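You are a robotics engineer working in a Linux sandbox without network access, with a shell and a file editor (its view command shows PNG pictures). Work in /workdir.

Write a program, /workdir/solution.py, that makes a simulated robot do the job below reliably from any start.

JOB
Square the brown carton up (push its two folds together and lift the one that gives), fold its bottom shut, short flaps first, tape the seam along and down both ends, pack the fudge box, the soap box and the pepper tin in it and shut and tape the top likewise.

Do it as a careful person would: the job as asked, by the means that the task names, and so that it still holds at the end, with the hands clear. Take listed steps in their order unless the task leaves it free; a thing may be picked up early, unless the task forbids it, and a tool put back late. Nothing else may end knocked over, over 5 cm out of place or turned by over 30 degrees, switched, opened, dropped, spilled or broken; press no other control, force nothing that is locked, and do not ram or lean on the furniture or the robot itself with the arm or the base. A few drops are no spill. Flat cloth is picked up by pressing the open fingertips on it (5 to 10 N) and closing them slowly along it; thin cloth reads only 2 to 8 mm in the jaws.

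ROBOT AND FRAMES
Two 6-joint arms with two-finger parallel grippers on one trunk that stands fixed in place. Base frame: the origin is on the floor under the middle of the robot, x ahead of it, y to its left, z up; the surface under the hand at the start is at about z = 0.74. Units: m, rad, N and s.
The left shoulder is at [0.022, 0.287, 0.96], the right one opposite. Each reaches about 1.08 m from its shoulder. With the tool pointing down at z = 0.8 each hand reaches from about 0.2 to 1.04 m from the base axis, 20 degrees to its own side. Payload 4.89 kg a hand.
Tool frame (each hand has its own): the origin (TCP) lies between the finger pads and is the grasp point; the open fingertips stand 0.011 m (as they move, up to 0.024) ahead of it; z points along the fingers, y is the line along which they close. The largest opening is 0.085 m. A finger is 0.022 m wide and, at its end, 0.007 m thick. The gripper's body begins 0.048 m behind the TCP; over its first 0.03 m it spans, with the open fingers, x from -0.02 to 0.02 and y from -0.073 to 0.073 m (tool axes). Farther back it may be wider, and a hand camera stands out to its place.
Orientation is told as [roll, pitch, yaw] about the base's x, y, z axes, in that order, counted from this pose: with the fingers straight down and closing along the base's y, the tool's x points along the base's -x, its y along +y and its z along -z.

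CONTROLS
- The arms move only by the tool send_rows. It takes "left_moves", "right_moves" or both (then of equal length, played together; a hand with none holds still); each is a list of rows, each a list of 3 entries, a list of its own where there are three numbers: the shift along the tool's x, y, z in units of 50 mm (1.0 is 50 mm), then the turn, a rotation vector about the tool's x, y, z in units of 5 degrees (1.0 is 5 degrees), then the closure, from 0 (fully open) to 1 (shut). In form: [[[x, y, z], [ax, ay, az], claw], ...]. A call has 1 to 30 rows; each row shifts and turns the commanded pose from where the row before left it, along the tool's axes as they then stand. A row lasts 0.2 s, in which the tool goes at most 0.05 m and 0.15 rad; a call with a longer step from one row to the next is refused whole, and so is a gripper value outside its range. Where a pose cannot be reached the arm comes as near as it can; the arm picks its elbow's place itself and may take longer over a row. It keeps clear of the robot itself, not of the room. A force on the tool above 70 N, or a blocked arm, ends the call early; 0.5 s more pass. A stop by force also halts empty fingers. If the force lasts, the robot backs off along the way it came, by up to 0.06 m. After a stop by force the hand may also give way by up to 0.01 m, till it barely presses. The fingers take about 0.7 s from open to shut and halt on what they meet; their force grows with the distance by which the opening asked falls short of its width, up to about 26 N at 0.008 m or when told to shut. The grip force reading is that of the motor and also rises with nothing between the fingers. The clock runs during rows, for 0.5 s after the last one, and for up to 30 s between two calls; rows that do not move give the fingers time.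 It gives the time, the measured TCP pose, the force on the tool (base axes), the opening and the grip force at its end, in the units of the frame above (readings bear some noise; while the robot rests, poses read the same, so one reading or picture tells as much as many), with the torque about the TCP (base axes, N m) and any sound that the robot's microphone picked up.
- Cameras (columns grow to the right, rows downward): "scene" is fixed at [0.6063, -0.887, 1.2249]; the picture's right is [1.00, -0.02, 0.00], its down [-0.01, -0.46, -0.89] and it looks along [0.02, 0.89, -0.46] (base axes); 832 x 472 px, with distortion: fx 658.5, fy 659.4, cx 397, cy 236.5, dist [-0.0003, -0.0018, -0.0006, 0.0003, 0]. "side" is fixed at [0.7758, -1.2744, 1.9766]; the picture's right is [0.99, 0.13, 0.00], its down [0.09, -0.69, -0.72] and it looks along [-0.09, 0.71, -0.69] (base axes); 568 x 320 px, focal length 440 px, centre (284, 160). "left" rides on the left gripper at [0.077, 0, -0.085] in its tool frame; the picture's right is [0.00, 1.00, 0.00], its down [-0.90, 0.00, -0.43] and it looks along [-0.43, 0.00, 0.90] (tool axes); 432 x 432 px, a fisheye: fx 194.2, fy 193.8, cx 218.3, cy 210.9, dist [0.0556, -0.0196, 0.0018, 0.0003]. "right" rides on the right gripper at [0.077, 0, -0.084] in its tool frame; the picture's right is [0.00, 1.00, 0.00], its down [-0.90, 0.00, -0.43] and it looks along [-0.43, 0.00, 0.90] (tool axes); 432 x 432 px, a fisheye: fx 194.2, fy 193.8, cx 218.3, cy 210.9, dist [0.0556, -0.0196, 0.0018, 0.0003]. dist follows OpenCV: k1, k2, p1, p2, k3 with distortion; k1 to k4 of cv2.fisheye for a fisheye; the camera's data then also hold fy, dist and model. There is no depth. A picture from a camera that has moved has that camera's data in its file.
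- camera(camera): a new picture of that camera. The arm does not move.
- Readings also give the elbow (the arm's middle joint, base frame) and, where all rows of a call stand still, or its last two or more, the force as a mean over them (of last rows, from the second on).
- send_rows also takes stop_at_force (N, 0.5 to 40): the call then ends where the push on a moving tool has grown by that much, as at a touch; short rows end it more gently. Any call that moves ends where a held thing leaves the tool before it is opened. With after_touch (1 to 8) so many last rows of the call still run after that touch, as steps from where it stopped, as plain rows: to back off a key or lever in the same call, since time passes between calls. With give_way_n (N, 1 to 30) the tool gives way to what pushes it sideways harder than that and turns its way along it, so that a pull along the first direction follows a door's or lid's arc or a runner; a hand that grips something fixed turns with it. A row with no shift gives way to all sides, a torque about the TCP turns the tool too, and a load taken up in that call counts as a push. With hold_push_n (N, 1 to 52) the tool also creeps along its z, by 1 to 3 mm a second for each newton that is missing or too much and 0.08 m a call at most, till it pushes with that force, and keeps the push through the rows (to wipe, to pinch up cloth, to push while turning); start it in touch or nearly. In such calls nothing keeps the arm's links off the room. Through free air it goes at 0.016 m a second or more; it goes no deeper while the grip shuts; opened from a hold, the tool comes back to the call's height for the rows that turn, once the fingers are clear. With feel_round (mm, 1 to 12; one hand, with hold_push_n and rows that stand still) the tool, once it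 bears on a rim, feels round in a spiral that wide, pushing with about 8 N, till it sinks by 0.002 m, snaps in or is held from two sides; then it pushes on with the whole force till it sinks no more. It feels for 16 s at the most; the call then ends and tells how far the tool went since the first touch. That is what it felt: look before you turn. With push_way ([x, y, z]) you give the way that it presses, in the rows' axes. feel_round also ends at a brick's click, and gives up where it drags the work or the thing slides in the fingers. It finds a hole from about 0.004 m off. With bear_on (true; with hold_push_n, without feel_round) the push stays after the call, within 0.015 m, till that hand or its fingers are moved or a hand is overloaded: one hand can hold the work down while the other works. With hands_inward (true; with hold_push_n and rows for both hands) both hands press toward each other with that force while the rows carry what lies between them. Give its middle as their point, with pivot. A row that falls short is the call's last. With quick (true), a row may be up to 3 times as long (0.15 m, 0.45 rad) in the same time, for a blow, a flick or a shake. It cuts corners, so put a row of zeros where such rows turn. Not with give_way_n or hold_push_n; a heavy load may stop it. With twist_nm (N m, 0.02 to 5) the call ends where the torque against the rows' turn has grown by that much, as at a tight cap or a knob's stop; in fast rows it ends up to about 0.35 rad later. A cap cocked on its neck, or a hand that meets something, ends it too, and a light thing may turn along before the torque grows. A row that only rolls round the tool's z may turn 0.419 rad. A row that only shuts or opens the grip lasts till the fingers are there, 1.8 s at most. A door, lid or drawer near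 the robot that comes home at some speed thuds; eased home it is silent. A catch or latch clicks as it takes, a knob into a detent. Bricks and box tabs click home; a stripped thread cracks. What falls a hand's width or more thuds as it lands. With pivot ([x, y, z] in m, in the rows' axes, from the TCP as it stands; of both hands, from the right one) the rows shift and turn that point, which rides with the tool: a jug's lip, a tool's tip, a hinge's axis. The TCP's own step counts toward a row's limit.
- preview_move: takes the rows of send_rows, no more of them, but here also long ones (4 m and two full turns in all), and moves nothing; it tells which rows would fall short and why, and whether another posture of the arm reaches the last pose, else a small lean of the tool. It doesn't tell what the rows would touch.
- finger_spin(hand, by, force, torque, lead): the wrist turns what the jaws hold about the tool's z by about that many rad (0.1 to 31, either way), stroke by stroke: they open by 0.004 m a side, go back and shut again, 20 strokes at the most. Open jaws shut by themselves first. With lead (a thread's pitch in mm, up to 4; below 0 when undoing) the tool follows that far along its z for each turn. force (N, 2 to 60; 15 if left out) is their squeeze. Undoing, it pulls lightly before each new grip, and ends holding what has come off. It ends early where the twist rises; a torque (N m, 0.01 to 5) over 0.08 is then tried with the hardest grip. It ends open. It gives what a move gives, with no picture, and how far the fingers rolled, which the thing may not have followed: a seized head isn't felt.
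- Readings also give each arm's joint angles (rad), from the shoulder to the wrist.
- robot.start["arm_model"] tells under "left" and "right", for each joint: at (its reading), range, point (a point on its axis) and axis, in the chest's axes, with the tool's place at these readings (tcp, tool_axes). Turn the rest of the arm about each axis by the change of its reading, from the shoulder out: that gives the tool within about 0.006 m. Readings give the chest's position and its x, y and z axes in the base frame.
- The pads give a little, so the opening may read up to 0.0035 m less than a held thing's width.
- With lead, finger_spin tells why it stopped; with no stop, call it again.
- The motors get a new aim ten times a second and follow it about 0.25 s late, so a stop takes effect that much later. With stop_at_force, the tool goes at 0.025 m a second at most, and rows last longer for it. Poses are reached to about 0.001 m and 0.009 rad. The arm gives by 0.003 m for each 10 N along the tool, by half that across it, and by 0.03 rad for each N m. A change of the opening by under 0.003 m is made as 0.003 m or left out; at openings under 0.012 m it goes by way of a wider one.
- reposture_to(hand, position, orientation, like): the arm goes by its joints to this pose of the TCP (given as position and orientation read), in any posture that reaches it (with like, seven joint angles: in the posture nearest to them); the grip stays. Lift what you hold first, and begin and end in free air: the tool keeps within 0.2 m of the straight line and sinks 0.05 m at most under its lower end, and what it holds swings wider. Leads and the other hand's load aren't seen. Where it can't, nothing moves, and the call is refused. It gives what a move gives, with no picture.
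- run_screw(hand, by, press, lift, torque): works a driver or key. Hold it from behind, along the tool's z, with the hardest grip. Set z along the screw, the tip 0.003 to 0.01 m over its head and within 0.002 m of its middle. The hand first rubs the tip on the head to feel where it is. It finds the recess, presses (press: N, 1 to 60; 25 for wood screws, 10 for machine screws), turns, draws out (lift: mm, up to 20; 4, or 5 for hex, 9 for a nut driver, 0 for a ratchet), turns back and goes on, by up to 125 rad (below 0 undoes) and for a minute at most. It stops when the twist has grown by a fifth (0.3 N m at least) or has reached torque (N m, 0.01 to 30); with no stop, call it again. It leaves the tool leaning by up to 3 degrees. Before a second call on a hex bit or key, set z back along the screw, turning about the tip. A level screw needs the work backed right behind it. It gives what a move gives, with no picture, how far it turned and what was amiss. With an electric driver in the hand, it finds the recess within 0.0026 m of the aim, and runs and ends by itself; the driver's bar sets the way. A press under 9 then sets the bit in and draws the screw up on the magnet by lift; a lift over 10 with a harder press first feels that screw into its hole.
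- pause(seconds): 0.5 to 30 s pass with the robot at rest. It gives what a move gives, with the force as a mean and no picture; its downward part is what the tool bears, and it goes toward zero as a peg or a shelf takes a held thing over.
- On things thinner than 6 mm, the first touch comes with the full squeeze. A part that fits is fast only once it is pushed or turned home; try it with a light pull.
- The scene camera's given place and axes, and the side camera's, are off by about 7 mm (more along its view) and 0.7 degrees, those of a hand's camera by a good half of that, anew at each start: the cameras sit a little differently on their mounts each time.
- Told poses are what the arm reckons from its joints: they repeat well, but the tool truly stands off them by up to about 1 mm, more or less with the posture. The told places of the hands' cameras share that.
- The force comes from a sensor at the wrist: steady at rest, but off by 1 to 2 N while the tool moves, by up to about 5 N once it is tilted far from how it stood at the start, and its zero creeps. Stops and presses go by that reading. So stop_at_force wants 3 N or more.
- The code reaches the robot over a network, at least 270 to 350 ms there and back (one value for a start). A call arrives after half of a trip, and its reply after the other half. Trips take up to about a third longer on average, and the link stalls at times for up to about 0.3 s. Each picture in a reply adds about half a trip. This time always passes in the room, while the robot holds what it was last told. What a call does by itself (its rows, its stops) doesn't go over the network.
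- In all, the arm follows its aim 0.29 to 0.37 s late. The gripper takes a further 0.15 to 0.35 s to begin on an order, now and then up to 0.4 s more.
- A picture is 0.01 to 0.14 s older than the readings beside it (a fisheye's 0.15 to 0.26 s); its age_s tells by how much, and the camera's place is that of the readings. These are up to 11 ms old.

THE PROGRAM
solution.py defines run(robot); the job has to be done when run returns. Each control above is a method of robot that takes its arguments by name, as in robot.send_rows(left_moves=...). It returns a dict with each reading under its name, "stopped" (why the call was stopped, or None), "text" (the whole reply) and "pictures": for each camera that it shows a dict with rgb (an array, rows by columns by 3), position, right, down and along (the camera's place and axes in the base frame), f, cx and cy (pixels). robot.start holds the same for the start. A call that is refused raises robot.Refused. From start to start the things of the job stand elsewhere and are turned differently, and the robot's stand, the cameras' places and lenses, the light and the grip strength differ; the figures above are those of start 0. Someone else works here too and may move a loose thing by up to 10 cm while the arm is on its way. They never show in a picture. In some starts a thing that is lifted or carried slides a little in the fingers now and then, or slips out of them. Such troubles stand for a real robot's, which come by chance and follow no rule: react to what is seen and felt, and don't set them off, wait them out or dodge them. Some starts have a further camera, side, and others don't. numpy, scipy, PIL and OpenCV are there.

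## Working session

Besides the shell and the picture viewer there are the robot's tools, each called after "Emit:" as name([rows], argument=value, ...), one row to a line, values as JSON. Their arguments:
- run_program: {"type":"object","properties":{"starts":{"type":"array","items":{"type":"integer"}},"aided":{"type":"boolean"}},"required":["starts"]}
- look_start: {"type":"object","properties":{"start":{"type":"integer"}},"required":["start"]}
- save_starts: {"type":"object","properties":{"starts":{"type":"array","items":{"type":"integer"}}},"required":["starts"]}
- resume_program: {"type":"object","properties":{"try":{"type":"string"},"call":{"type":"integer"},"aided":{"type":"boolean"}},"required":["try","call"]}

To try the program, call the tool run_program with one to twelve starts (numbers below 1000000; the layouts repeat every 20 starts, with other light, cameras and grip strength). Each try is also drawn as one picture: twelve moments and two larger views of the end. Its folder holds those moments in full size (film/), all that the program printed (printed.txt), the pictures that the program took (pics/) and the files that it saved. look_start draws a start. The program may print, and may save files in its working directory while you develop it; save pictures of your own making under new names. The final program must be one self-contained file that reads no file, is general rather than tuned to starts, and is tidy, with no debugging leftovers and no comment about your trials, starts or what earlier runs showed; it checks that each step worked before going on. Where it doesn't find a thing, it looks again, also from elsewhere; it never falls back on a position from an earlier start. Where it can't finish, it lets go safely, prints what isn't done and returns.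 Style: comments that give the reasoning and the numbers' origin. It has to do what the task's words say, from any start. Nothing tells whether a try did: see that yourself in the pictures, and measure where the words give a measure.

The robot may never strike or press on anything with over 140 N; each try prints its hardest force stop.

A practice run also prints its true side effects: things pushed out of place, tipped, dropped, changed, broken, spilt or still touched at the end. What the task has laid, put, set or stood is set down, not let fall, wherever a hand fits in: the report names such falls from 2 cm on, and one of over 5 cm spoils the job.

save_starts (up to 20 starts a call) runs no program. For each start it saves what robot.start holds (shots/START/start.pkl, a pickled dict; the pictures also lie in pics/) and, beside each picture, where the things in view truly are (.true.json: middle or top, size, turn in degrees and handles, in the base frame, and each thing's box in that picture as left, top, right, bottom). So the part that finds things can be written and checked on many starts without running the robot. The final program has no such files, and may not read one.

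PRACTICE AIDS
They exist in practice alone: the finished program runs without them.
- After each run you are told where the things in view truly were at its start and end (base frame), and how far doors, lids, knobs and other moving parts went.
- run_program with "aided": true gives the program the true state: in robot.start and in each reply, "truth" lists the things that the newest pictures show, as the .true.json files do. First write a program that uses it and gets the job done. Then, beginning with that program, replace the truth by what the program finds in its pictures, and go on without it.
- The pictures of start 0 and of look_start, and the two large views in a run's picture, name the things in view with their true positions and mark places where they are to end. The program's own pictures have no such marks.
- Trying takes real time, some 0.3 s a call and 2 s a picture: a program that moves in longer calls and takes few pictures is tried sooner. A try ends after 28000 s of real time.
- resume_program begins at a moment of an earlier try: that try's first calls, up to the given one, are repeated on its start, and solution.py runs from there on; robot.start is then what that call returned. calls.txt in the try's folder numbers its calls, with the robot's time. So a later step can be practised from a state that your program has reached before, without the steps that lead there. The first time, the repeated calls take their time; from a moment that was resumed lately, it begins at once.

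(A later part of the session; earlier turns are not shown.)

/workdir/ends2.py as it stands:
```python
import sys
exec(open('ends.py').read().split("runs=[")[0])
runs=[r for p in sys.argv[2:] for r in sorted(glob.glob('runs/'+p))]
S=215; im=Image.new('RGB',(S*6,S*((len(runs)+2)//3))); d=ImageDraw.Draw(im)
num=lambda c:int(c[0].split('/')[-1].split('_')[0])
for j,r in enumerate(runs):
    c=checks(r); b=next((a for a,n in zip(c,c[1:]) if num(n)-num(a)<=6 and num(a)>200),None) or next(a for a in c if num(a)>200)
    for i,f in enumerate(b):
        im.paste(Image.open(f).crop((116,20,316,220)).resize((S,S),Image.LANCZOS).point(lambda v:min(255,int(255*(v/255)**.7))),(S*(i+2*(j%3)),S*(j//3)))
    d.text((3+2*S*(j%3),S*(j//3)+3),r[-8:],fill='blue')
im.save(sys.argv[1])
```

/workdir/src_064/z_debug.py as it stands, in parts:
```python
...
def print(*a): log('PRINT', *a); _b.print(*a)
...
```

Emit:
run_program(starts=[907,1001,1003,1008,1012,1015])

```text
start 907: the program ran to its end; ended at 1872 s after 823 calls; force stops 0; side effects: none; picture: runs/065_start907/film.png
truly, at the start (base frame, m): brown carton middle [0.633, -0.088, 0.742], turned -45.0 degrees; fudge box middle [0.539, 0.241, 0.767], turned 144.0 degrees; brown carton inside top [0.601, -0.12, 0.828], turned -45.0 degrees; soap box middle [0.474, 0.153, 0.766], turned 144.0 degrees; pepper tin middle [0.409, 0.064, 0.768], turned 144.0 degrees; brown carton back bottom flap middle [0.687, -0.275, 0.752], turned to 0.0 degrees (shut 90.0, open 0.0); narrow board middle [0.474, 0.153, 0.744], turned 144.0 degrees; brown carton right bottom flap middle [0.714, -0.297, 0.745], turned to -0.0 degrees (shut 90.0, open 0.0); brown carton back wall middle [0.753, -0.209, 0.752],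 turned to 178.0 degrees (shut 90.0, open 0.0); open gear bag middle [0.654, 0.35, 0.794]; brown carton back top flap middle [0.819, -0.142, 0.752], turned to 0.0 degrees (shut 90.0, open 0.0); brown carton left top flap middle [0.672, 0.0, 0.749], turned to 0.0 degrees (shut 90.0, open 0.0); brown carton front bottom flap middle [0.567, -0.155, 0.742], turned to 0.0 degrees (shut 90.0, open 0.0); brown carton left wall middle [0.608, -0.064, 0.749], turned to 2.0 degrees (shut 90.0, open 0.0); brown carton left bottom flap middle [0.544, -0.127, 0.749], turned to 0.0 degrees (shut 90.0, open 0.0); red tape gun middle [0.936, -0.371, 0.769], turned 45.0 degrees
truly, at the end (base frame, m): brown carton middle [0.684, -0.073, 0.792], turned -27.0 degrees; fudge box middle [0.645, -0.163, 0.761], turned 63.0 degrees; brown carton inside top [0.644, -0.15, 0.748], turned -27.0 degrees; soap box middle [0.635, -0.181, 0.796], turned 63.0 degrees; pepper tin middle [0.671, -0.114, 0.799], turned -119.0 degrees; brown carton left top flap middle [0.578, -0.114, 0.839], turned to 90.4 degrees (shut 90.0, open 0.0); brown carton right top flap middle [0.716, -0.189, 0.839], turned to 90.5 degrees (shut 90.0, open 0.0); brown carton back top flap middle [0.63, -0.192, 0.843], turned to 90.0 degrees (shut 90.0, open 0.0); brown carton front top flap middle [0.664, -0.112, 0.843], turned to 90.3 degrees (shut 90.0, open 0.0); brown carton left wall middle [0.539, -0.096, 0.792], turned to 87.9 degrees (shut 90.0, open 0.0); brown carton right wall middle [0.755, -0.208, 0.792], turned to 87.9 degrees (shut 90.0, open 0.0); brown carton back wall middle [0.61, -0.23, 0.792], turned to 92.1 degrees (shut 90.0, open 0.0); brown carton left bottom flap middle [0.578, -0.114, 0.745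], turned to 89.7 degrees (shut 90.0, open 0.0); brown carton back bottom flap middle [0.63, -0.192, 0.742], turned to 90.0 degrees (shut 90.0, open 0.0); brown carton front bottom flap middle [0.664, -0.112, 0.742], turned to 90.0 degrees (shut 90.0, open 0.0); narrow board middle [0.474, 0.153, 0.744], turned 144.0 degrees
truly, parts that move: brown carton back bottom flap turns from 90 (shut) to 0 (open) degrees: 0 at the start, 0 to 90.3 on the way, 90 at the end; brown carton right bottom flap turns from 90 (shut) to 0 (open) degrees: -0 at the start, -0 to 153.9 on the way, 89.7 at the end; brown carton back wall turns from 90 (shut) to 0 (open) degrees: 178 at the start, 46.9 to 178 on the way, 92.1 at the end; brown carton back top flap turns from 90 (shut) to 0 (open) degrees: 0 at the start, -2.3 to 90.3 on the way, 90 at the end; brown carton left top flap turns from 90 (shut) to 0 (open) degrees: 0 at the start, 0 to 149.7 on the way, 90.4 at the end; brown carton front bottom flap turns from 90 (shut) to 0 (open) degrees: 0 at the start, 0 to 90.3 on the way, 90 at the end; brown carton left wall turns from 90 (shut) to 0 (open) degrees: 2 at the start, 2 to 133.1 on the way, 87.9 at the end; brown carton left bottom flap turns from 90 (shut) to 0 (open) degrees: 0 at the start, 0 to 147.7 on the way, 89.7 at the end
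survey, try 1: the fudge box is not found
pack, try 1: the fudge box has turned in the fingers
pack, try 2: the fudge box has turned in the fingers
pack, try 1: the soap box has not come to stand
pack, try 2: the soap box has not come to stand
pack, try 1: the pepper tin has not come to stand
pack, try 2: the pepper tin has not come to stand
pack, try 3: the pepper tin has not come to stand
pack, try 4: the pepper tin has not come to stand
pack, try 5: the pepper tin has not come to stand
pack, try 6: the pepper tin has not come to stand
pack, try 7: the pepper tin is not in the jaws
The carton is packed and taped shut.

start 1001: the program ran to its end; ended at 1050 s after 493 calls; force stops 0; side effects: none; picture: runs/065_start1001/film.png
truly, at the start (base frame, m): brown carton middle [0.656, -0.165, 0.742], turned -54.0 degrees; fudge box middle [0.406, 0.014, 0.767], turned -38.0 degrees; brown carton inside top [0.62, -0.192, 0.828], turned -54.0 degrees; soap box middle [0.474, 0.1, 0.766], turned -38.0 degrees; pepper tin middle [0.542, 0.186, 0.768], turned -38.0 degrees; open gear bag middle [0.654, 0.28, 0.794]; brown carton back bottom flap middle [0.681, -0.358, 0.752], turned to 0.0 degrees (shut 90.0, open 0.0); narrow board middle [0.474, 0.1, 0.744], turned -38.0 degrees; brown carton front bottom flap middle [0.581, -0.221, 0.742], turned to 0.0 degrees (shut 90.0, open 0.0); brown carton back wall middle [0.757, -0.302, 0.752], turned to 178.0 degrees (shut 90.0, open 0.0); brown carton left bottom flap middle [0.563, -0.19, 0.749], turned to 0.0 degrees (shut 90.0, open 0.0); carton leaflet middle [0.908, 0.067, 0.873], turned -44.0 degrees; brown carton left wall middle [0.635, -0.137, 0.749], turned to 2.0 degrees (shut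 90.0, open 0.0); brown carton left top flap middle [0.708, -0.084, 0.749], turned to 0.0 degrees (shut 90.0, open 0.0); brown carton back top flap middle [0.832, -0.247, 0.752], turned to 0.0 degrees (shut 90.0, open 0.0); brown carton front top flap middle [0.732, -0.11, 0.742], turned to 0.0 degrees (shut 90.0, open 0.0)
truly, at the end (base frame, m): brown carton middle [0.683, -0.133, 0.792], turned -27.0 degrees; fudge box middle [0.646, -0.214, 0.761], turned -116.0 degrees; brown carton inside top [0.644, -0.21, 0.748], turned -27.0 degrees; soap box middle [0.63, -0.245, 0.796], turned -116.0 degrees; pepper tin middle [0.665, -0.175, 0.799], turned 31.0 degrees; brown carton left top flap middle [0.576, -0.175, 0.839], turned to 90.6 degrees (shut 90.0, open 0.0); brown carton right top flap middle [0.715, -0.247, 0.838], turned to 91.3 degrees (shut 90.0, open 0.0); brown carton back top flap middle [0.628, -0.251, 0.843], turned to 90.1 degrees (shut 90.0, open 0.0); brown carton front top flap middle [0.663, -0.171, 0.843], turned to 90.3 degrees (shut 90.0, open 0.0); brown carton left wall middle [0.537, -0.156, 0.792], turned to 88.4 degrees (shut 90.0, open 0.0); brown carton right wall middle [0.754, -0.266, 0.792], turned to 88.4 degrees (shut 90.0, open 0.0); brown carton back wall middle [0.609, -0.29, 0.792], turned to 91.6 degrees (shut 90.0, open 0.0); brown carton left bottom flap middle [0.576, -0.175, 0.745], turned to 89.7 degrees (shut 90.0, open 0.0); brown carton back bottom flap middle [0.628, -0.251, 0.742], turned to 90.0 degrees (shut 90.0, open 0.0); brown carton front bottom flap middle [0.663, -0.171, 0.742], turned to 90.0 degrees (shut 90.0, open 0.0); narrow board middle [0.474, 0.1, 0.744], turned -38.0 degrees
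truly, parts that move: brown carton back bottom flap turns from 90 (shut) to 0 (open) degrees: 0 at the start, 0 to 90.3 on the way, 90 at the end; brown carton front bottom flap turns from 90 (shut) to 0 (open) degrees: 0 at the start, 0 to 90.4 on the way, 90 at the end; brown carton back wall turns from 90 (shut) to 0 (open) degrees: 178 at the start, 46.8 to 178 on the way, 91.6 at the end; brown carton left bottom flap turns from 90 (shut) to 0 (open) degrees: 0 at the start, 0 to 153.9 on the way, 89.7 at the end; brown carton left wall turns from 90 (shut) to 0 (open) degrees: 2 at the start, 2 to 133.2 on the way, 88.4 at the end; brown carton left top flap turns from 90 (shut) to 0 (open) degrees: 0 at the start, 0 to 149.8 on the way, 90.6 at the end; brown carton back top flap turns from 90 (shut) to 0 (open) degrees: 0 at the start, 0 to 90.3 on the way, 90.1 at the end; brown carton front top flap turns from 90 (shut) to 0 (open) degrees: 0 at the start, 0 to 90.3 on the way, 90.3 at the end
The carton is packed and taped shut.

start 1003: the program ran to its end; ended at 1049 s after 493 calls; force stops 0; side effects: none; picture: runs/065_start1003/film.png
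truly, at the start (base frame, m): brown carton middle [0.646, -0.095, 0.742], turned -49.0 degrees; fudge box middle [0.581, 0.199, 0.767], turned 133.0 degrees; brown carton inside top [0.612, -0.125, 0.828], turned -49.0 degrees; soap box middle [0.5, 0.124, 0.766], turned 133.0 degrees; pepper tin middle [0.419, 0.049, 0.768], turned 133.0 degrees; open gear bag middle [0.69, 0.386, 0.794]; brown carton back bottom flap middle [0.687, -0.285, 0.752], turned to 0.0 degrees (shut 90.0, open 0.0); brown carton front bottom flap middle [0.575, -0.157, 0.742], turned to 0.0 degrees (shut 90.0, open 0.0); brown carton left bottom flap middle [0.555, -0.128, 0.749], turned to 0.0 degrees (shut 90.0, open 0.0); carton leaflet middle [0.9, 0.154, 0.873], turned -42.0 degrees; brown carton back wall middle [0.757, -0.224, 0.752], turned to 178.0 degrees (shut 90.0, open 0.0); brown carton left wall middle [0.623, -0.069, 0.749], turned to 2.0 degrees (shut 90.0, open 0.0); narrow board middle [0.5, 0.124, 0.744], turned 133.0 degrees; brown carton left top flap middle [0.691, -0.01, 0.749], turned to 0.0 degrees (shut 90.0, open 0.0); brown carton back top flap middle [0.828, -0.162, 0.752], turned to 0.0 degrees (shut 90.0, open 0.0); brown carton front top flap middle [0.717, -0.034, 0.742], turned to 0.0 degrees (shut 90.0, open 0.0)
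truly, at the end (base frame, m): brown carton middle [0.72, -0.04, 0.792], turned -27.0 degrees; fudge box middle [0.686, -0.112, 0.761], turned 63.0 degrees; brown carton inside top [0.68, -0.117, 0.748], turned -27.0 degrees; soap box middle [0.668, -0.149, 0.796], turned 62.0 degrees; pepper tin middle [0.7, -0.084, 0.799], turned -104.0 degrees; brown carton left top flap middle [0.613, -0.081, 0.839], turned to 90.6 degrees (shut 90.0, open 0.0); brown carton right top flap middle [0.752, -0.155, 0.838], turned to 91.2 degrees (shut 90.0, open 0.0); brown carton back top flap middle [0.664, -0.157, 0.843], turned to 90.1 degrees (shut 90.0, open 0.0); brown carton front top flap middle [0.701, -0.078, 0.843], turned to 90.3 degrees (shut 90.0, open 0.0); brown carton left wall middle [0.574, -0.062, 0.792], turned to 88.6 degrees (shut 90.0, open 0.0); brown carton right wall middle [0.79, -0.174, 0.792], turned to 88.6 degrees (shut 90.0, open 0.0); brown carton back wall middle [0.644, -0.196, 0.792], turned to 91.4 degrees (shut 90.0, open 0.0); brown carton left bottom flap middle [0.613, -0.081, 0.746], turned to 91.0 degrees (shut 90.0, open 0.0); brown carton back bottom flap middle [0.664, -0.157, 0.742], turned to 90.0 degrees (shut 90.0, open 0.0); narrow board middle [0.5, 0.124, 0.744], turned 133.0 degrees; red tape gun middle [0.941, -0.323, 0.769], turned 69.0 degrees
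truly, parts that move: brown carton back bottom flap turns from 90 (shut) to 0 (open) degrees: 0 at the start, 0 to 90.3 on the way, 90 at the end; brown carton front bottom flap turns from 90 (shut) to 0 (open) degrees: 0 at the start, 0 to 90.4 on the way, 90 at the end; brown carton left bottom flap turns from 90 (shut) to 0 (open) degrees: 0 at the start, 0 to 156.9 on the way, 91 at the end; brown carton back wall turns from 90 (shut) to 0 (open) degrees: 178 at the start, 47.1 to 178 on the way, 91.4 at the end; brown carton left wall turns from 90 (shut) to 0 (open) degrees: 2 at the start, 2 to 132.9 on the way, 88.6 at the end; brown carton left top flap turns from 90 (shut) to 0 (open) degrees: 0 at the start, 0 to 149.8 on the way, 90.6 at the end; brown carton back top flap turns from 90 (shut) to 0 (open) degrees: 0 at the start, -1.3 to 90.3 on the way, 90.1 at the end; brown carton front top flap turns from 90 (shut) to 0 (open) degrees: 0 at the start, 0 to 90.3 on the way, 90.3 at the end
The carton is packed and taped shut.

start 1008: the program ran to its end; ended at 1234 s after 575 calls; force stops 0; side effects: none; picture: runs/065_start1008/film.png
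truly, at the start (base frame, m): brown carton middle [0.622, -0.053, 0.742], turned -50.0 degrees; fudge box middle [0.521, 0.309, 0.767], turned 134.0 degrees; brown carton inside top [0.588, -0.081, 0.828], turned -50.0 degrees; soap box middle [0.442, 0.233, 0.766], turned 134.0 degrees; pepper tin middle [0.363, 0.156, 0.768], turned 134.0 degrees; open gear bag middle [0.619, 0.386, 0.794]; carton leaflet middle [0.816, 0.142, 0.873], turned -55.0 degrees; brown carton back bottom flap middle [0.659, -0.243, 0.752], turned to 0.0 degrees (shut 90.0, open 0.0); brown carton front bottom flap middle [0.55, -0.113, 0.742], turned to 0.0 degrees (shut 90.0, open 0.0); brown carton back wall middle [0.731, -0.183, 0.752], turned to 178.0 degrees (shut 90.0, open 0.0); brown carton left bottom flap middle [0.53, -0.083, 0.749], turned to 0.0 degrees (shut 90.0, open 0.0); brown carton left wall middle [0.599, -0.026, 0.749], turned to 2.0 degrees (shut 90.0, open 0.0); narrow board middle [0.442, 0.233, 0.744], turned 134.0 degrees; brown carton right bottom flap middle [0.684, -0.268, 0.745], turned to -0.0 degrees (shut 90.0, open 0.0); brown carton right wall middle [0.753, -0.21, 0.745], turned to 2.0 degrees (shut 90.0, open 0.0); brown carton back top flap middle [0.803, -0.123, 0.752], turned to 0.0 degrees (shut 90.0, open 0.0)
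truly, at the end (base frame, m): brown carton middle [0.652, -0.023, 0.792], turned -27.0 degrees; fudge box middle [0.613, -0.11, 0.761], turned 62.0 degrees; brown carton inside top [0.612, -0.1, 0.748], turned -27.0 degrees; soap box middle [0.603, -0.129, 0.796], turned 63.0 degrees; pepper tin middle [0.637, -0.064, 0.799], turned -124.0 degrees; brown carton left top flap middle [0.546, -0.064, 0.838], turned to 91.9 degrees (shut 90.0, open 0.0); brown carton right top flap middle [0.684, -0.139, 0.839], turned to 90.4 degrees (shut 90.0, open 0.0); brown carton back top flap middle [0.597, -0.141, 0.843], turned to 90.1 degrees (shut 90.0, open 0.0); brown carton front top flap middle [0.632, -0.061, 0.843], turned to 90.3 degrees (shut 90.0, open 0.0); brown carton left wall middle [0.507, -0.045, 0.792], turned to 87.9 degrees (shut 90.0, open 0.0); brown carton right wall middle [0.723, -0.157, 0.792], turned to 87.9 degrees (shut 90.0, open 0.0); brown carton back wall middle [0.577, -0.18, 0.792], turned to 92.1 degrees (shut 90.0, open 0.0); brown carton left bottom flap middle [0.546, -0.064, 0.745], turned to 89.7 degrees (shut 90.0, open 0.0); brown carton back bottom flap middle [0.597, -0.141, 0.742], turned to 90.0 degrees (shut 90.0, open 0.0); red tape gun middle [0.874, -0.313, 0.769], turned 42.0 degrees; brown carton front bottom flap middle [0.632, -0.061, 0.742], turned to 90.0 degrees (shut 90.0, open 0.0)
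truly, parts that move: brown carton back bottom flap turns from 90 (shut) to 0 (open) degrees: 0 at the start, -1.5 to 90.3 on the way, 90 at the end; brown carton front bottom flap turns from 90 (shut) to 0 (open) degrees: 0 at the start, -1.5 to 90.3 on the way, 90 at the end; brown carton back wall turns from 90 (shut) to 0 (open) degrees: 178 at the start, 47.1 to 178 on the way, 92.1 at the end; brown carton left bottom flap turns from 90 (shut) to 0 (open) degrees: 0 at the start, 0 to 153 on the way, 89.7 at the end; brown carton left wall turns from 90 (shut) to 0 (open) degrees: 2 at the start, 2 to 132.9 on the way, 87.9 at the end; brown carton right bottom flap turns from 90 (shut) to 0 (open) degrees: -0 at the start, -0 to 148.9 on the way, 89.7 at the end; brown carton right wall turns from 90 (shut) to 0 (open) degrees: 2 at the start, 2 to 132.9 on the way, 87.9 at the end; brown carton back top flap turns from 90 (shut) to 0 (open) degrees: 0 at the start, 0 to 90.3 on the way, 90.1 at the end
pack, try 1: the fudge box has turned in the fingers
pack, try 1: the soap box has not come to stand
pack, try 2: the soap box has not come to stand
The carton is packed and taped shut.

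start 1012: the program ran to its end; ended at 1028 s after 489 calls; force stops 0; side effects: none; picture: runs/065_start1012/film.png
truly, at the start (base frame, m): brown carton middle [0.624, -0.042, 0.742], turned -55.0 degrees; fudge box middle [0.403, 0.072, 0.767], turned -44.0 degrees; brown carton inside top [0.587, -0.068, 0.828], turned -55.0 degrees; soap box middle [0.479, 0.152, 0.766], turned -44.0 degrees; pepper tin middle [0.556, 0.231, 0.768], turned -44.0 degrees; open gear bag middle [0.654, 0.421, 0.794]; brown carton back bottom flap middle [0.644, -0.235, 0.752], turned to 0.0 degrees (shut 90.0, open 0.0); brown carton back wall middle [0.721, -0.182, 0.752], turned to 178.0 degrees (shut 90.0, open 0.0); brown carton right bottom flap middle [0.668, -0.262, 0.745], turned to -0.0 degrees (shut 90.0, open 0.0); carton leaflet middle [0.891, 0.203, 0.873], turned -45.0 degrees; brown carton front bottom flap middle [0.547, -0.096, 0.742], turned to 0.0 degrees (shut 90.0, open 0.0); brown carton back top flap middle [0.798, -0.128, 0.752], turned to 0.0 degrees (shut 90.0, open 0.0); brown carton left bottom flap middle [0.53, -0.065, 0.749], turned to 0.0 degrees (shut 90.0, open 0.0); brown carton left wall middle [0.604, -0.014, 0.749], turned to 2.0 degrees (shut 90.0, open 0.0); brown carton front top flap middle [0.701, 0.011, 0.742], turned to 0.0 degrees (shut 90.0, open 0.0); brown carton left top flap middle [0.677, 0.038, 0.749], turned to 0.0 degrees (shut 90.0, open 0.0)
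truly, at the end (base frame, m): brown carton middle [0.686, -0.005, 0.792], turned -27.0 degrees; fudge box middle [0.647, -0.086, 0.761], turned -117.0 degrees; brown carton inside top [0.647, -0.083, 0.748], turned -27.0 degrees; soap box middle [0.632, -0.121, 0.796], turned -117.0 degrees; pepper tin middle [0.668, -0.053, 0.799], turned 31.0 degrees; brown carton left top flap middle [0.579, -0.047, 0.839], turned to 90.5 degrees (shut 90.0, open 0.0); brown carton right top flap middle [0.718, -0.12, 0.838], turned to 91.2 degrees (shut 90.0, open 0.0); brown carton back top flap middle [0.631, -0.123, 0.843], turned to 90.1 degrees (shut 90.0, open 0.0); brown carton front top flap middle [0.667, -0.044, 0.843], turned to 90.3 degrees (shut 90.0, open 0.0); brown carton left wall middle [0.54, -0.029, 0.792], turned to 88.7 degrees (shut 90.0, open 0.0); brown carton right wall middle [0.757, -0.139, 0.792], turned to 88.7 degrees (shut 90.0, open 0.0); brown carton back wall middle [0.611, -0.162, 0.792], turned to 91.3 degrees (shut 90.0, open 0.0); brown carton left bottom flap middle [0.579, -0.047, 0.745], turned to 89.7 degrees (shut 90.0, open 0.0); narrow board middle [0.479, 0.152, 0.744], turned -44.0 degrees; brown carton back bottom flap middle [0.631, -0.123, 0.742], turned to 90.0 degrees (shut 90.0, open 0.0); brown carton front bottom flap middle [0.667, -0.044, 0.742], turned to 90.0 degrees (shut 90.0, open 0.0)
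truly, parts that move: brown carton back bottom flap turns from 90 (shut) to 0 (open) degrees: 0 at the start, -0.9 to 90.3 on the way, 90 at the end; brown carton back wall turns from 90 (shut) to 0 (open) degrees: 178 at the start, 46.8 to 178 on the way, 91.3 at the end; brown carton right bottom flap turns from 90 (shut) to 0 (open) degrees: -0 at the start, -0 to 154 on the way, 89.7 at the end; brown carton front bottom flap turns from 90 (shut) to 0 (open) degrees: 0 at the start, 0 to 90.3 on the way, 90 at the end; brown carton back top flap turns from 90 (shut) to 0 (open) degrees: 0 at the start, -1.8 to 90.3 on the way, 90.1 at the end; brown carton left bottom flap turns from 90 (shut) to 0 (open) degrees: 0 at the start, 0 to 146.8 on the way, 89.7 at the end; brown carton left wall turns from 90 (shut) to 0 (open) degrees: 2 at the start, 2 to 133.2 on the way, 88.7 at the end; brown carton front top flap turns from 90 (shut) to 0 (open) degrees: 0 at the start, 0 to 90.3 on the way, 90.3 at the end
The carton is packed and taped shut.

start 1015: the program ran to its end; ended at 1080 s after 516 calls; force stops 0; side effects: none; picture: runs/065_start1015/film.png
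truly, at the start (base frame, m): brown carton middle [0.702, -0.094, 0.742], turned -36.0 degrees; fudge box middle [0.417, -0.01, 0.767], turned -49.0 degrees; brown carton inside top [0.676, -0.13, 0.828], turned -36.0 degrees; soap box middle [0.5, 0.063, 0.766], turned -49.0 degrees; pepper tin middle [0.583, 0.135, 0.768], turned -49.0 degrees; open gear bag middle [0.69, 0.315, 0.794]; narrow board middle [0.5, 0.063, 0.744], turned -49.0 degrees; brown carton left bottom flap middle [0.621, -0.147, 0.749], turned to 0.0 degrees (shut 90.0, open 0.0); brown carton front bottom flap middle [0.647, -0.17, 0.742], turned to 0.0 degrees (shut 90.0, open 0.0); brown carton left top flap middle [0.726, -0.001, 0.749], turned to 0.0 degrees (shut 90.0, open 0.0); brown carton left wall middle [0.673, -0.074, 0.749], turned to 2.0 degrees (shut 90.0, open 0.0); brown carton back bottom flap middle [0.785, -0.27, 0.752], turned to 0.0 degrees (shut 90.0, open 0.0); brown carton front top flap middle [0.757, -0.018, 0.742], turned to 0.0 degrees (shut 90.0, open 0.0); brown carton right bottom flap middle [0.816, -0.287, 0.745], turned to -0.0 degrees (shut 90.0, open 0.0); brown carton back wall middle [0.84, -0.194, 0.752], turned to 178.0 degrees (shut 90.0, open 0.0)
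truly, at the end (base frame, m): brown carton middle [0.712, -0.087, 0.792], turned -26.0 degrees; fudge box middle [0.671, -0.167, 0.761], turned -116.0 degrees; brown carton inside top [0.673, -0.165, 0.748], turned -26.0 degrees; soap box middle [0.655, -0.197, 0.796], turned -116.0 degrees; pepper tin middle [0.687, -0.133, 0.799], turned 44.0 degrees; brown carton left top flap middle [0.603, -0.13, 0.839], turned to 90.6 degrees (shut 90.0, open 0.0); brown carton right top flap middle [0.744, -0.2, 0.839], turned to 90.0 degrees (shut 90.0, open 0.0); brown carton back top flap middle [0.655, -0.204, 0.843], turned to 90.0 degrees (shut 90.0, open 0.0); brown carton front top flap middle [0.693, -0.126, 0.843], turned to 90.3 degrees (shut 90.0, open 0.0); brown carton left wall middle [0.564, -0.111, 0.792], turned to 89.6 degrees (shut 90.0, open 0.0); brown carton right wall middle [0.783, -0.22, 0.792], turned to 89.6 degrees (shut 90.0, open 0.0); brown carton back wall middle [0.635, -0.243, 0.792], turned to 90.4 degrees (shut 90.0, open 0.0); brown carton left bottom flap middle [0.603, -0.13, 0.745], turned to 89.7 degrees (shut 90.0, open 0.0); narrow board middle [0.5, 0.063, 0.744], turned -49.0 degrees; brown carton back bottom flap middle [0.655, -0.204, 0.742], turned to 90.0 degrees (shut 90.0, open 0.0); brown carton front bottom flap middle [0.693, -0.126, 0.742], turned to 90.0 degrees (shut 90.0, open 0.0)
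truly, parts that move: brown carton left bottom flap turns from 90 (shut) to 0 (open) degrees: 0 at the start, 0 to 148.6 on the way, 89.7 at the end; brown carton front bottom flap turns from 90 (shut) to 0 (open) degrees: 0 at the start, 0 to 90.3 on the way, 90 at the end; brown carton left top flap turns from 90 (shut) to 0 (open) degrees: 0 at the start, 0 to 149.9 on the way, 90.6 at the end; brown carton left wall turns from 90 (shut) to 0 (open) degrees: 2 at the start, 2 to 133.8 on the way, 89.6 at the end; brown carton back bottom flap turns from 90 (shut) to 0 (open) degrees: 0 at the start, 0 to 90.3 on the way, 90 at the end; brown carton front top flap turns from 90 (shut) to 0 (open) degrees: 0 at the start, 0 to 90.3 on the way, 90.3 at the end; brown carton right bottom flap turns from 90 (shut) to 0 (open) degrees: -0 at the start, -0 to 150.7 on the way, 89.7 at the end; brown carton back wall turns from 90 (shut) to 0 (open) degrees: 178 at the start, 46.2 to 178 on the way, 90.4 at the end
The carton is packed and taped shut.
```

```bash
cd /workdir; cp solution.py sol_065.py; python3 ends.py v/a.png '065_*'; python3 ends2.py v/c.png '065_*'; python3 - <<'E'
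import sys,glob
sys.argv=['x','v/zz.png']
src=open('ends.py').read(); print(src)
E
ls runs/064_start818/pics | awk -F_ '$1>150 && $1<263' | tr '\n' ' '; echo; ls runs/064_start905/pics | awk -F_ '$1>150 && $1<265' | tr '\n' ' '; echo; ls runs/065_start907/pics | awk -F_ '$1>300' | grep png | tr '\n' ' '
```

```text
runs/065_start1001 ['103_left.png', '120_left.png', '259_left.png', '263_left.png', '281_left.png', '320_left.png', '334_left.png', '342_left.png', '399_left.png', '414_left.png', '545_left.png']
runs/065_start1003 ['103_left.png', '120_left.png', '255_left.png', '260_left.png', '278_left.png', '317_left.png', '330_left.png', '339_left.png', '399_left.png', '414_left.png', '545_left.png']
runs/065_start1008 ['103_left.png', '120_left.png', '258_left.png', '262_left.png', '280_left.png', '319_left.png', '333_left.png', '347_left.png', '362_left.png', '370_left.png', '388_left.png', '486_left.png', '501_left.png', '631_left.png']
runs/065_start1012 ['102_left.png', '119_left.png', '256_left.png', '260_left.png', '278_left.png', '317_left.png', '331_left.png', '339_left.png', '397_left.png', '412_left.png', '541_left.png']
runs/065_start1015 ['122_left.png', '139_left.png', '277_left.png', '282_left.png', '300_left.png', '338_left.png', '352_left.png', '360_left.png', '365_left.png', '378_left.png', '417_left.png', '432_left.png', '568_left.png']
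runs/065_start907 ['112_left.png', '129_left.png', '262_left.png', '266_left.png', '285_left.png', '332_left.png', '352_left.png', '366_left.png', '382_left.png', '396_left.png', '412_left.png', '420_left.png', '482_left.png', '497_left.png', '734_left.png', '748_left.png', '885_left.png']
import sys,glob,json,numpy as np
from PIL import Image,ImageDraw
def checks(run):
    out=[]
    for f in sorted(glob.glob(run+'/pics/*_left.json'),key=lambda f:int(f.split('/')[-1].split('_')[0])):
        n=int(f.split('/')[-1].split('_')[0]); g=f'{run}/pics/{n+1:03d}_right.json'
        try: a,b=json.load(open(f)),json.load(open(g))
        except FileNotFoundError: continue
        u,v=(np.array(x['along'][:2]) for x in (a,b))
        if min(np.linalg.norm(u),np.linalg.norm(v))>.25 and u@v/np.linalg.norm(u)/np.linalg.norm(v)<-.9 and a['position'][2]>1.05: out.append((f[:-4]+'png',g[:-4]+'png'))
    return out
runs=[r for p in sys.argv[2:] for r in sorted(glob.glob('runs/'+p))]
S=190; im=Image.new('RGB',(S*4,S*len(runs))); d=ImageDraw.Draw(im)
for j,r in enumerate(runs):
    c=checks(r); print(r,[x[0].split('/')[-1] for x in c])
    for i,f in enumerate([*c[-1]] if c else []):
        im.paste(Image.open(f).crop((126,20,306,200)).resize((S,S),Image.LANCZOS).point(lambda v:min(255,int(255*(v/255)**.7))),(S*i,S*j))
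    s=Image.open(sorted(glob.glob(r+'/film/*.png'))[-1]); im.paste(s.resize((2*S,int(2*S*s.height/s.width))).crop((0,20,2*S,20+S)).point(lambda v:min(255,int(255*(v/255)**.7))),(2*S,S*j)); d.text((3,S*j+3),r[-8:],fill='yellow')
im.save(sys.argv[1])

151_right.json 151_right.png 154_right.json 154_right.png 160_right.json 160_right.png 167_right.json 167_right.png 170_right.json 170_right.png 173_right.json 173_right.png 186_right.json 186_right.png 220_right.json 220_right.png 243_right.json 243_right.png 254_right.json 254_right.png 258_left.json 258_left.png 260_right.json 260_right.png 
151_right.json 151_right.png 154_right.json 154_right.png 160_right.json 160_right.png 167_right.json 167_right.png 170_right.json 170_right.png 173_right.json 173_right.png 187_right.json 187_right.png 221_right.json 221_right.png 245_right.json 245_right.png 256_right.json 256_right.png 260_left.json 260_left.png 262_right.json 262_right.png 
301_right.png 304_left.png 305_right.png 308_left.png 309_right.png 312_left.png 313_right.png 327_left.png 328_right.png 332_left.png 333_right.png 337_left.png 340_left.png 343_left.png 352_left.png 353_right.png 366_left.png 367_right.png 371_left.png 382_left.png 383_right.png 396_left.png 397_right.png 401_left.png 412_left.png 413_right.png 420_left.png 421_right.png 424_left.png 425_right.png 430_left.png 438_left.png 439_right.png 453_left.png 454_right.png 458_left.png 467_left.png 468_right.png 482_left.png 483_right.png 487_left.png 497_left.png 498_right.png 505_left.png 506_right.png 509_left.png 510_right.png 515_left.png 523_left.png 524_right.png 539_left.png 540_right.png 544_left.png 553_left.png 554_right.png 569_left.png 570_right.png 574_left.png 583_left.png 584_right.png 599_left.png 600_right.png 604_left.png 614_left.png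 615_right.png 629_left.png 630_right.png 634_left.png 644_left.png 645_right.png 659_left.png 660_right.png 664_left.png 674_left.png 675_right.png 688_left.png 689_right.png 693_left.png 704_left.png 705_right.png 709_left.png 712_left.png 721_left.png 722_right.png 729_left.png 730_right.png 734_left.png 735_right.png 744_left.png 745_right.png 748_left.png 749_right.png 758_left.png 759_right.png 762_left.png 763_right.png 766_left.png 767_right.png 771_left.png 772_right.png 781_left.png 782_right.png 785_right.png 790_right.png 796_right.png 799_right.png 802_right.png 815_right.png 851_right.png 870_right.png 881_right.png 885_left.png 886_right.png 
```

View /workdir/v/a.png

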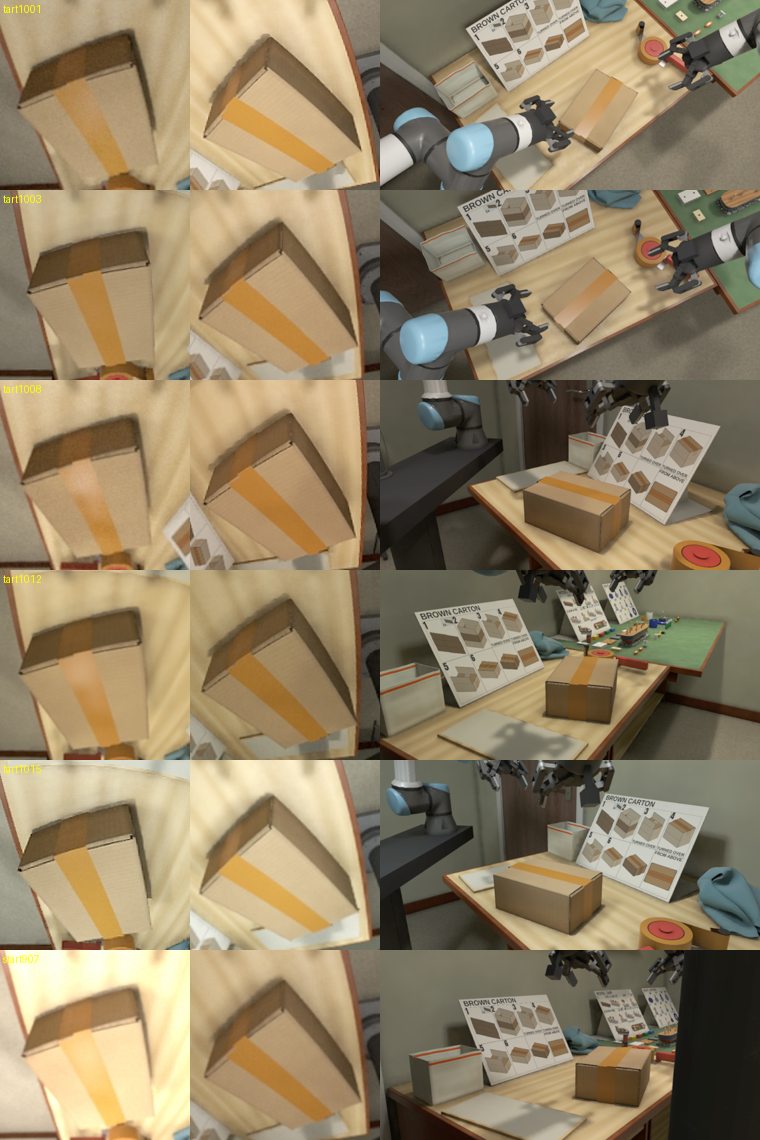

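View /workdir/v/c.png

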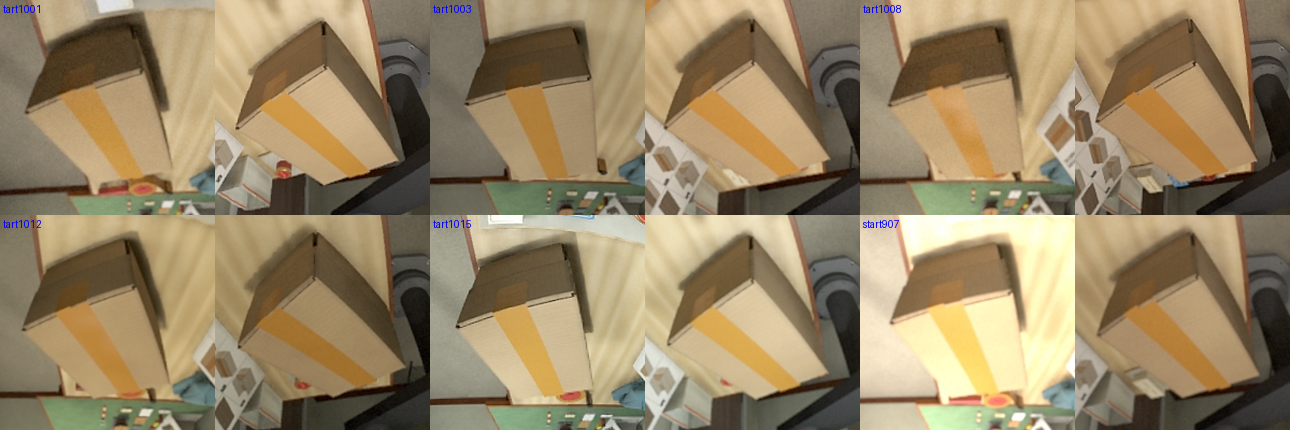

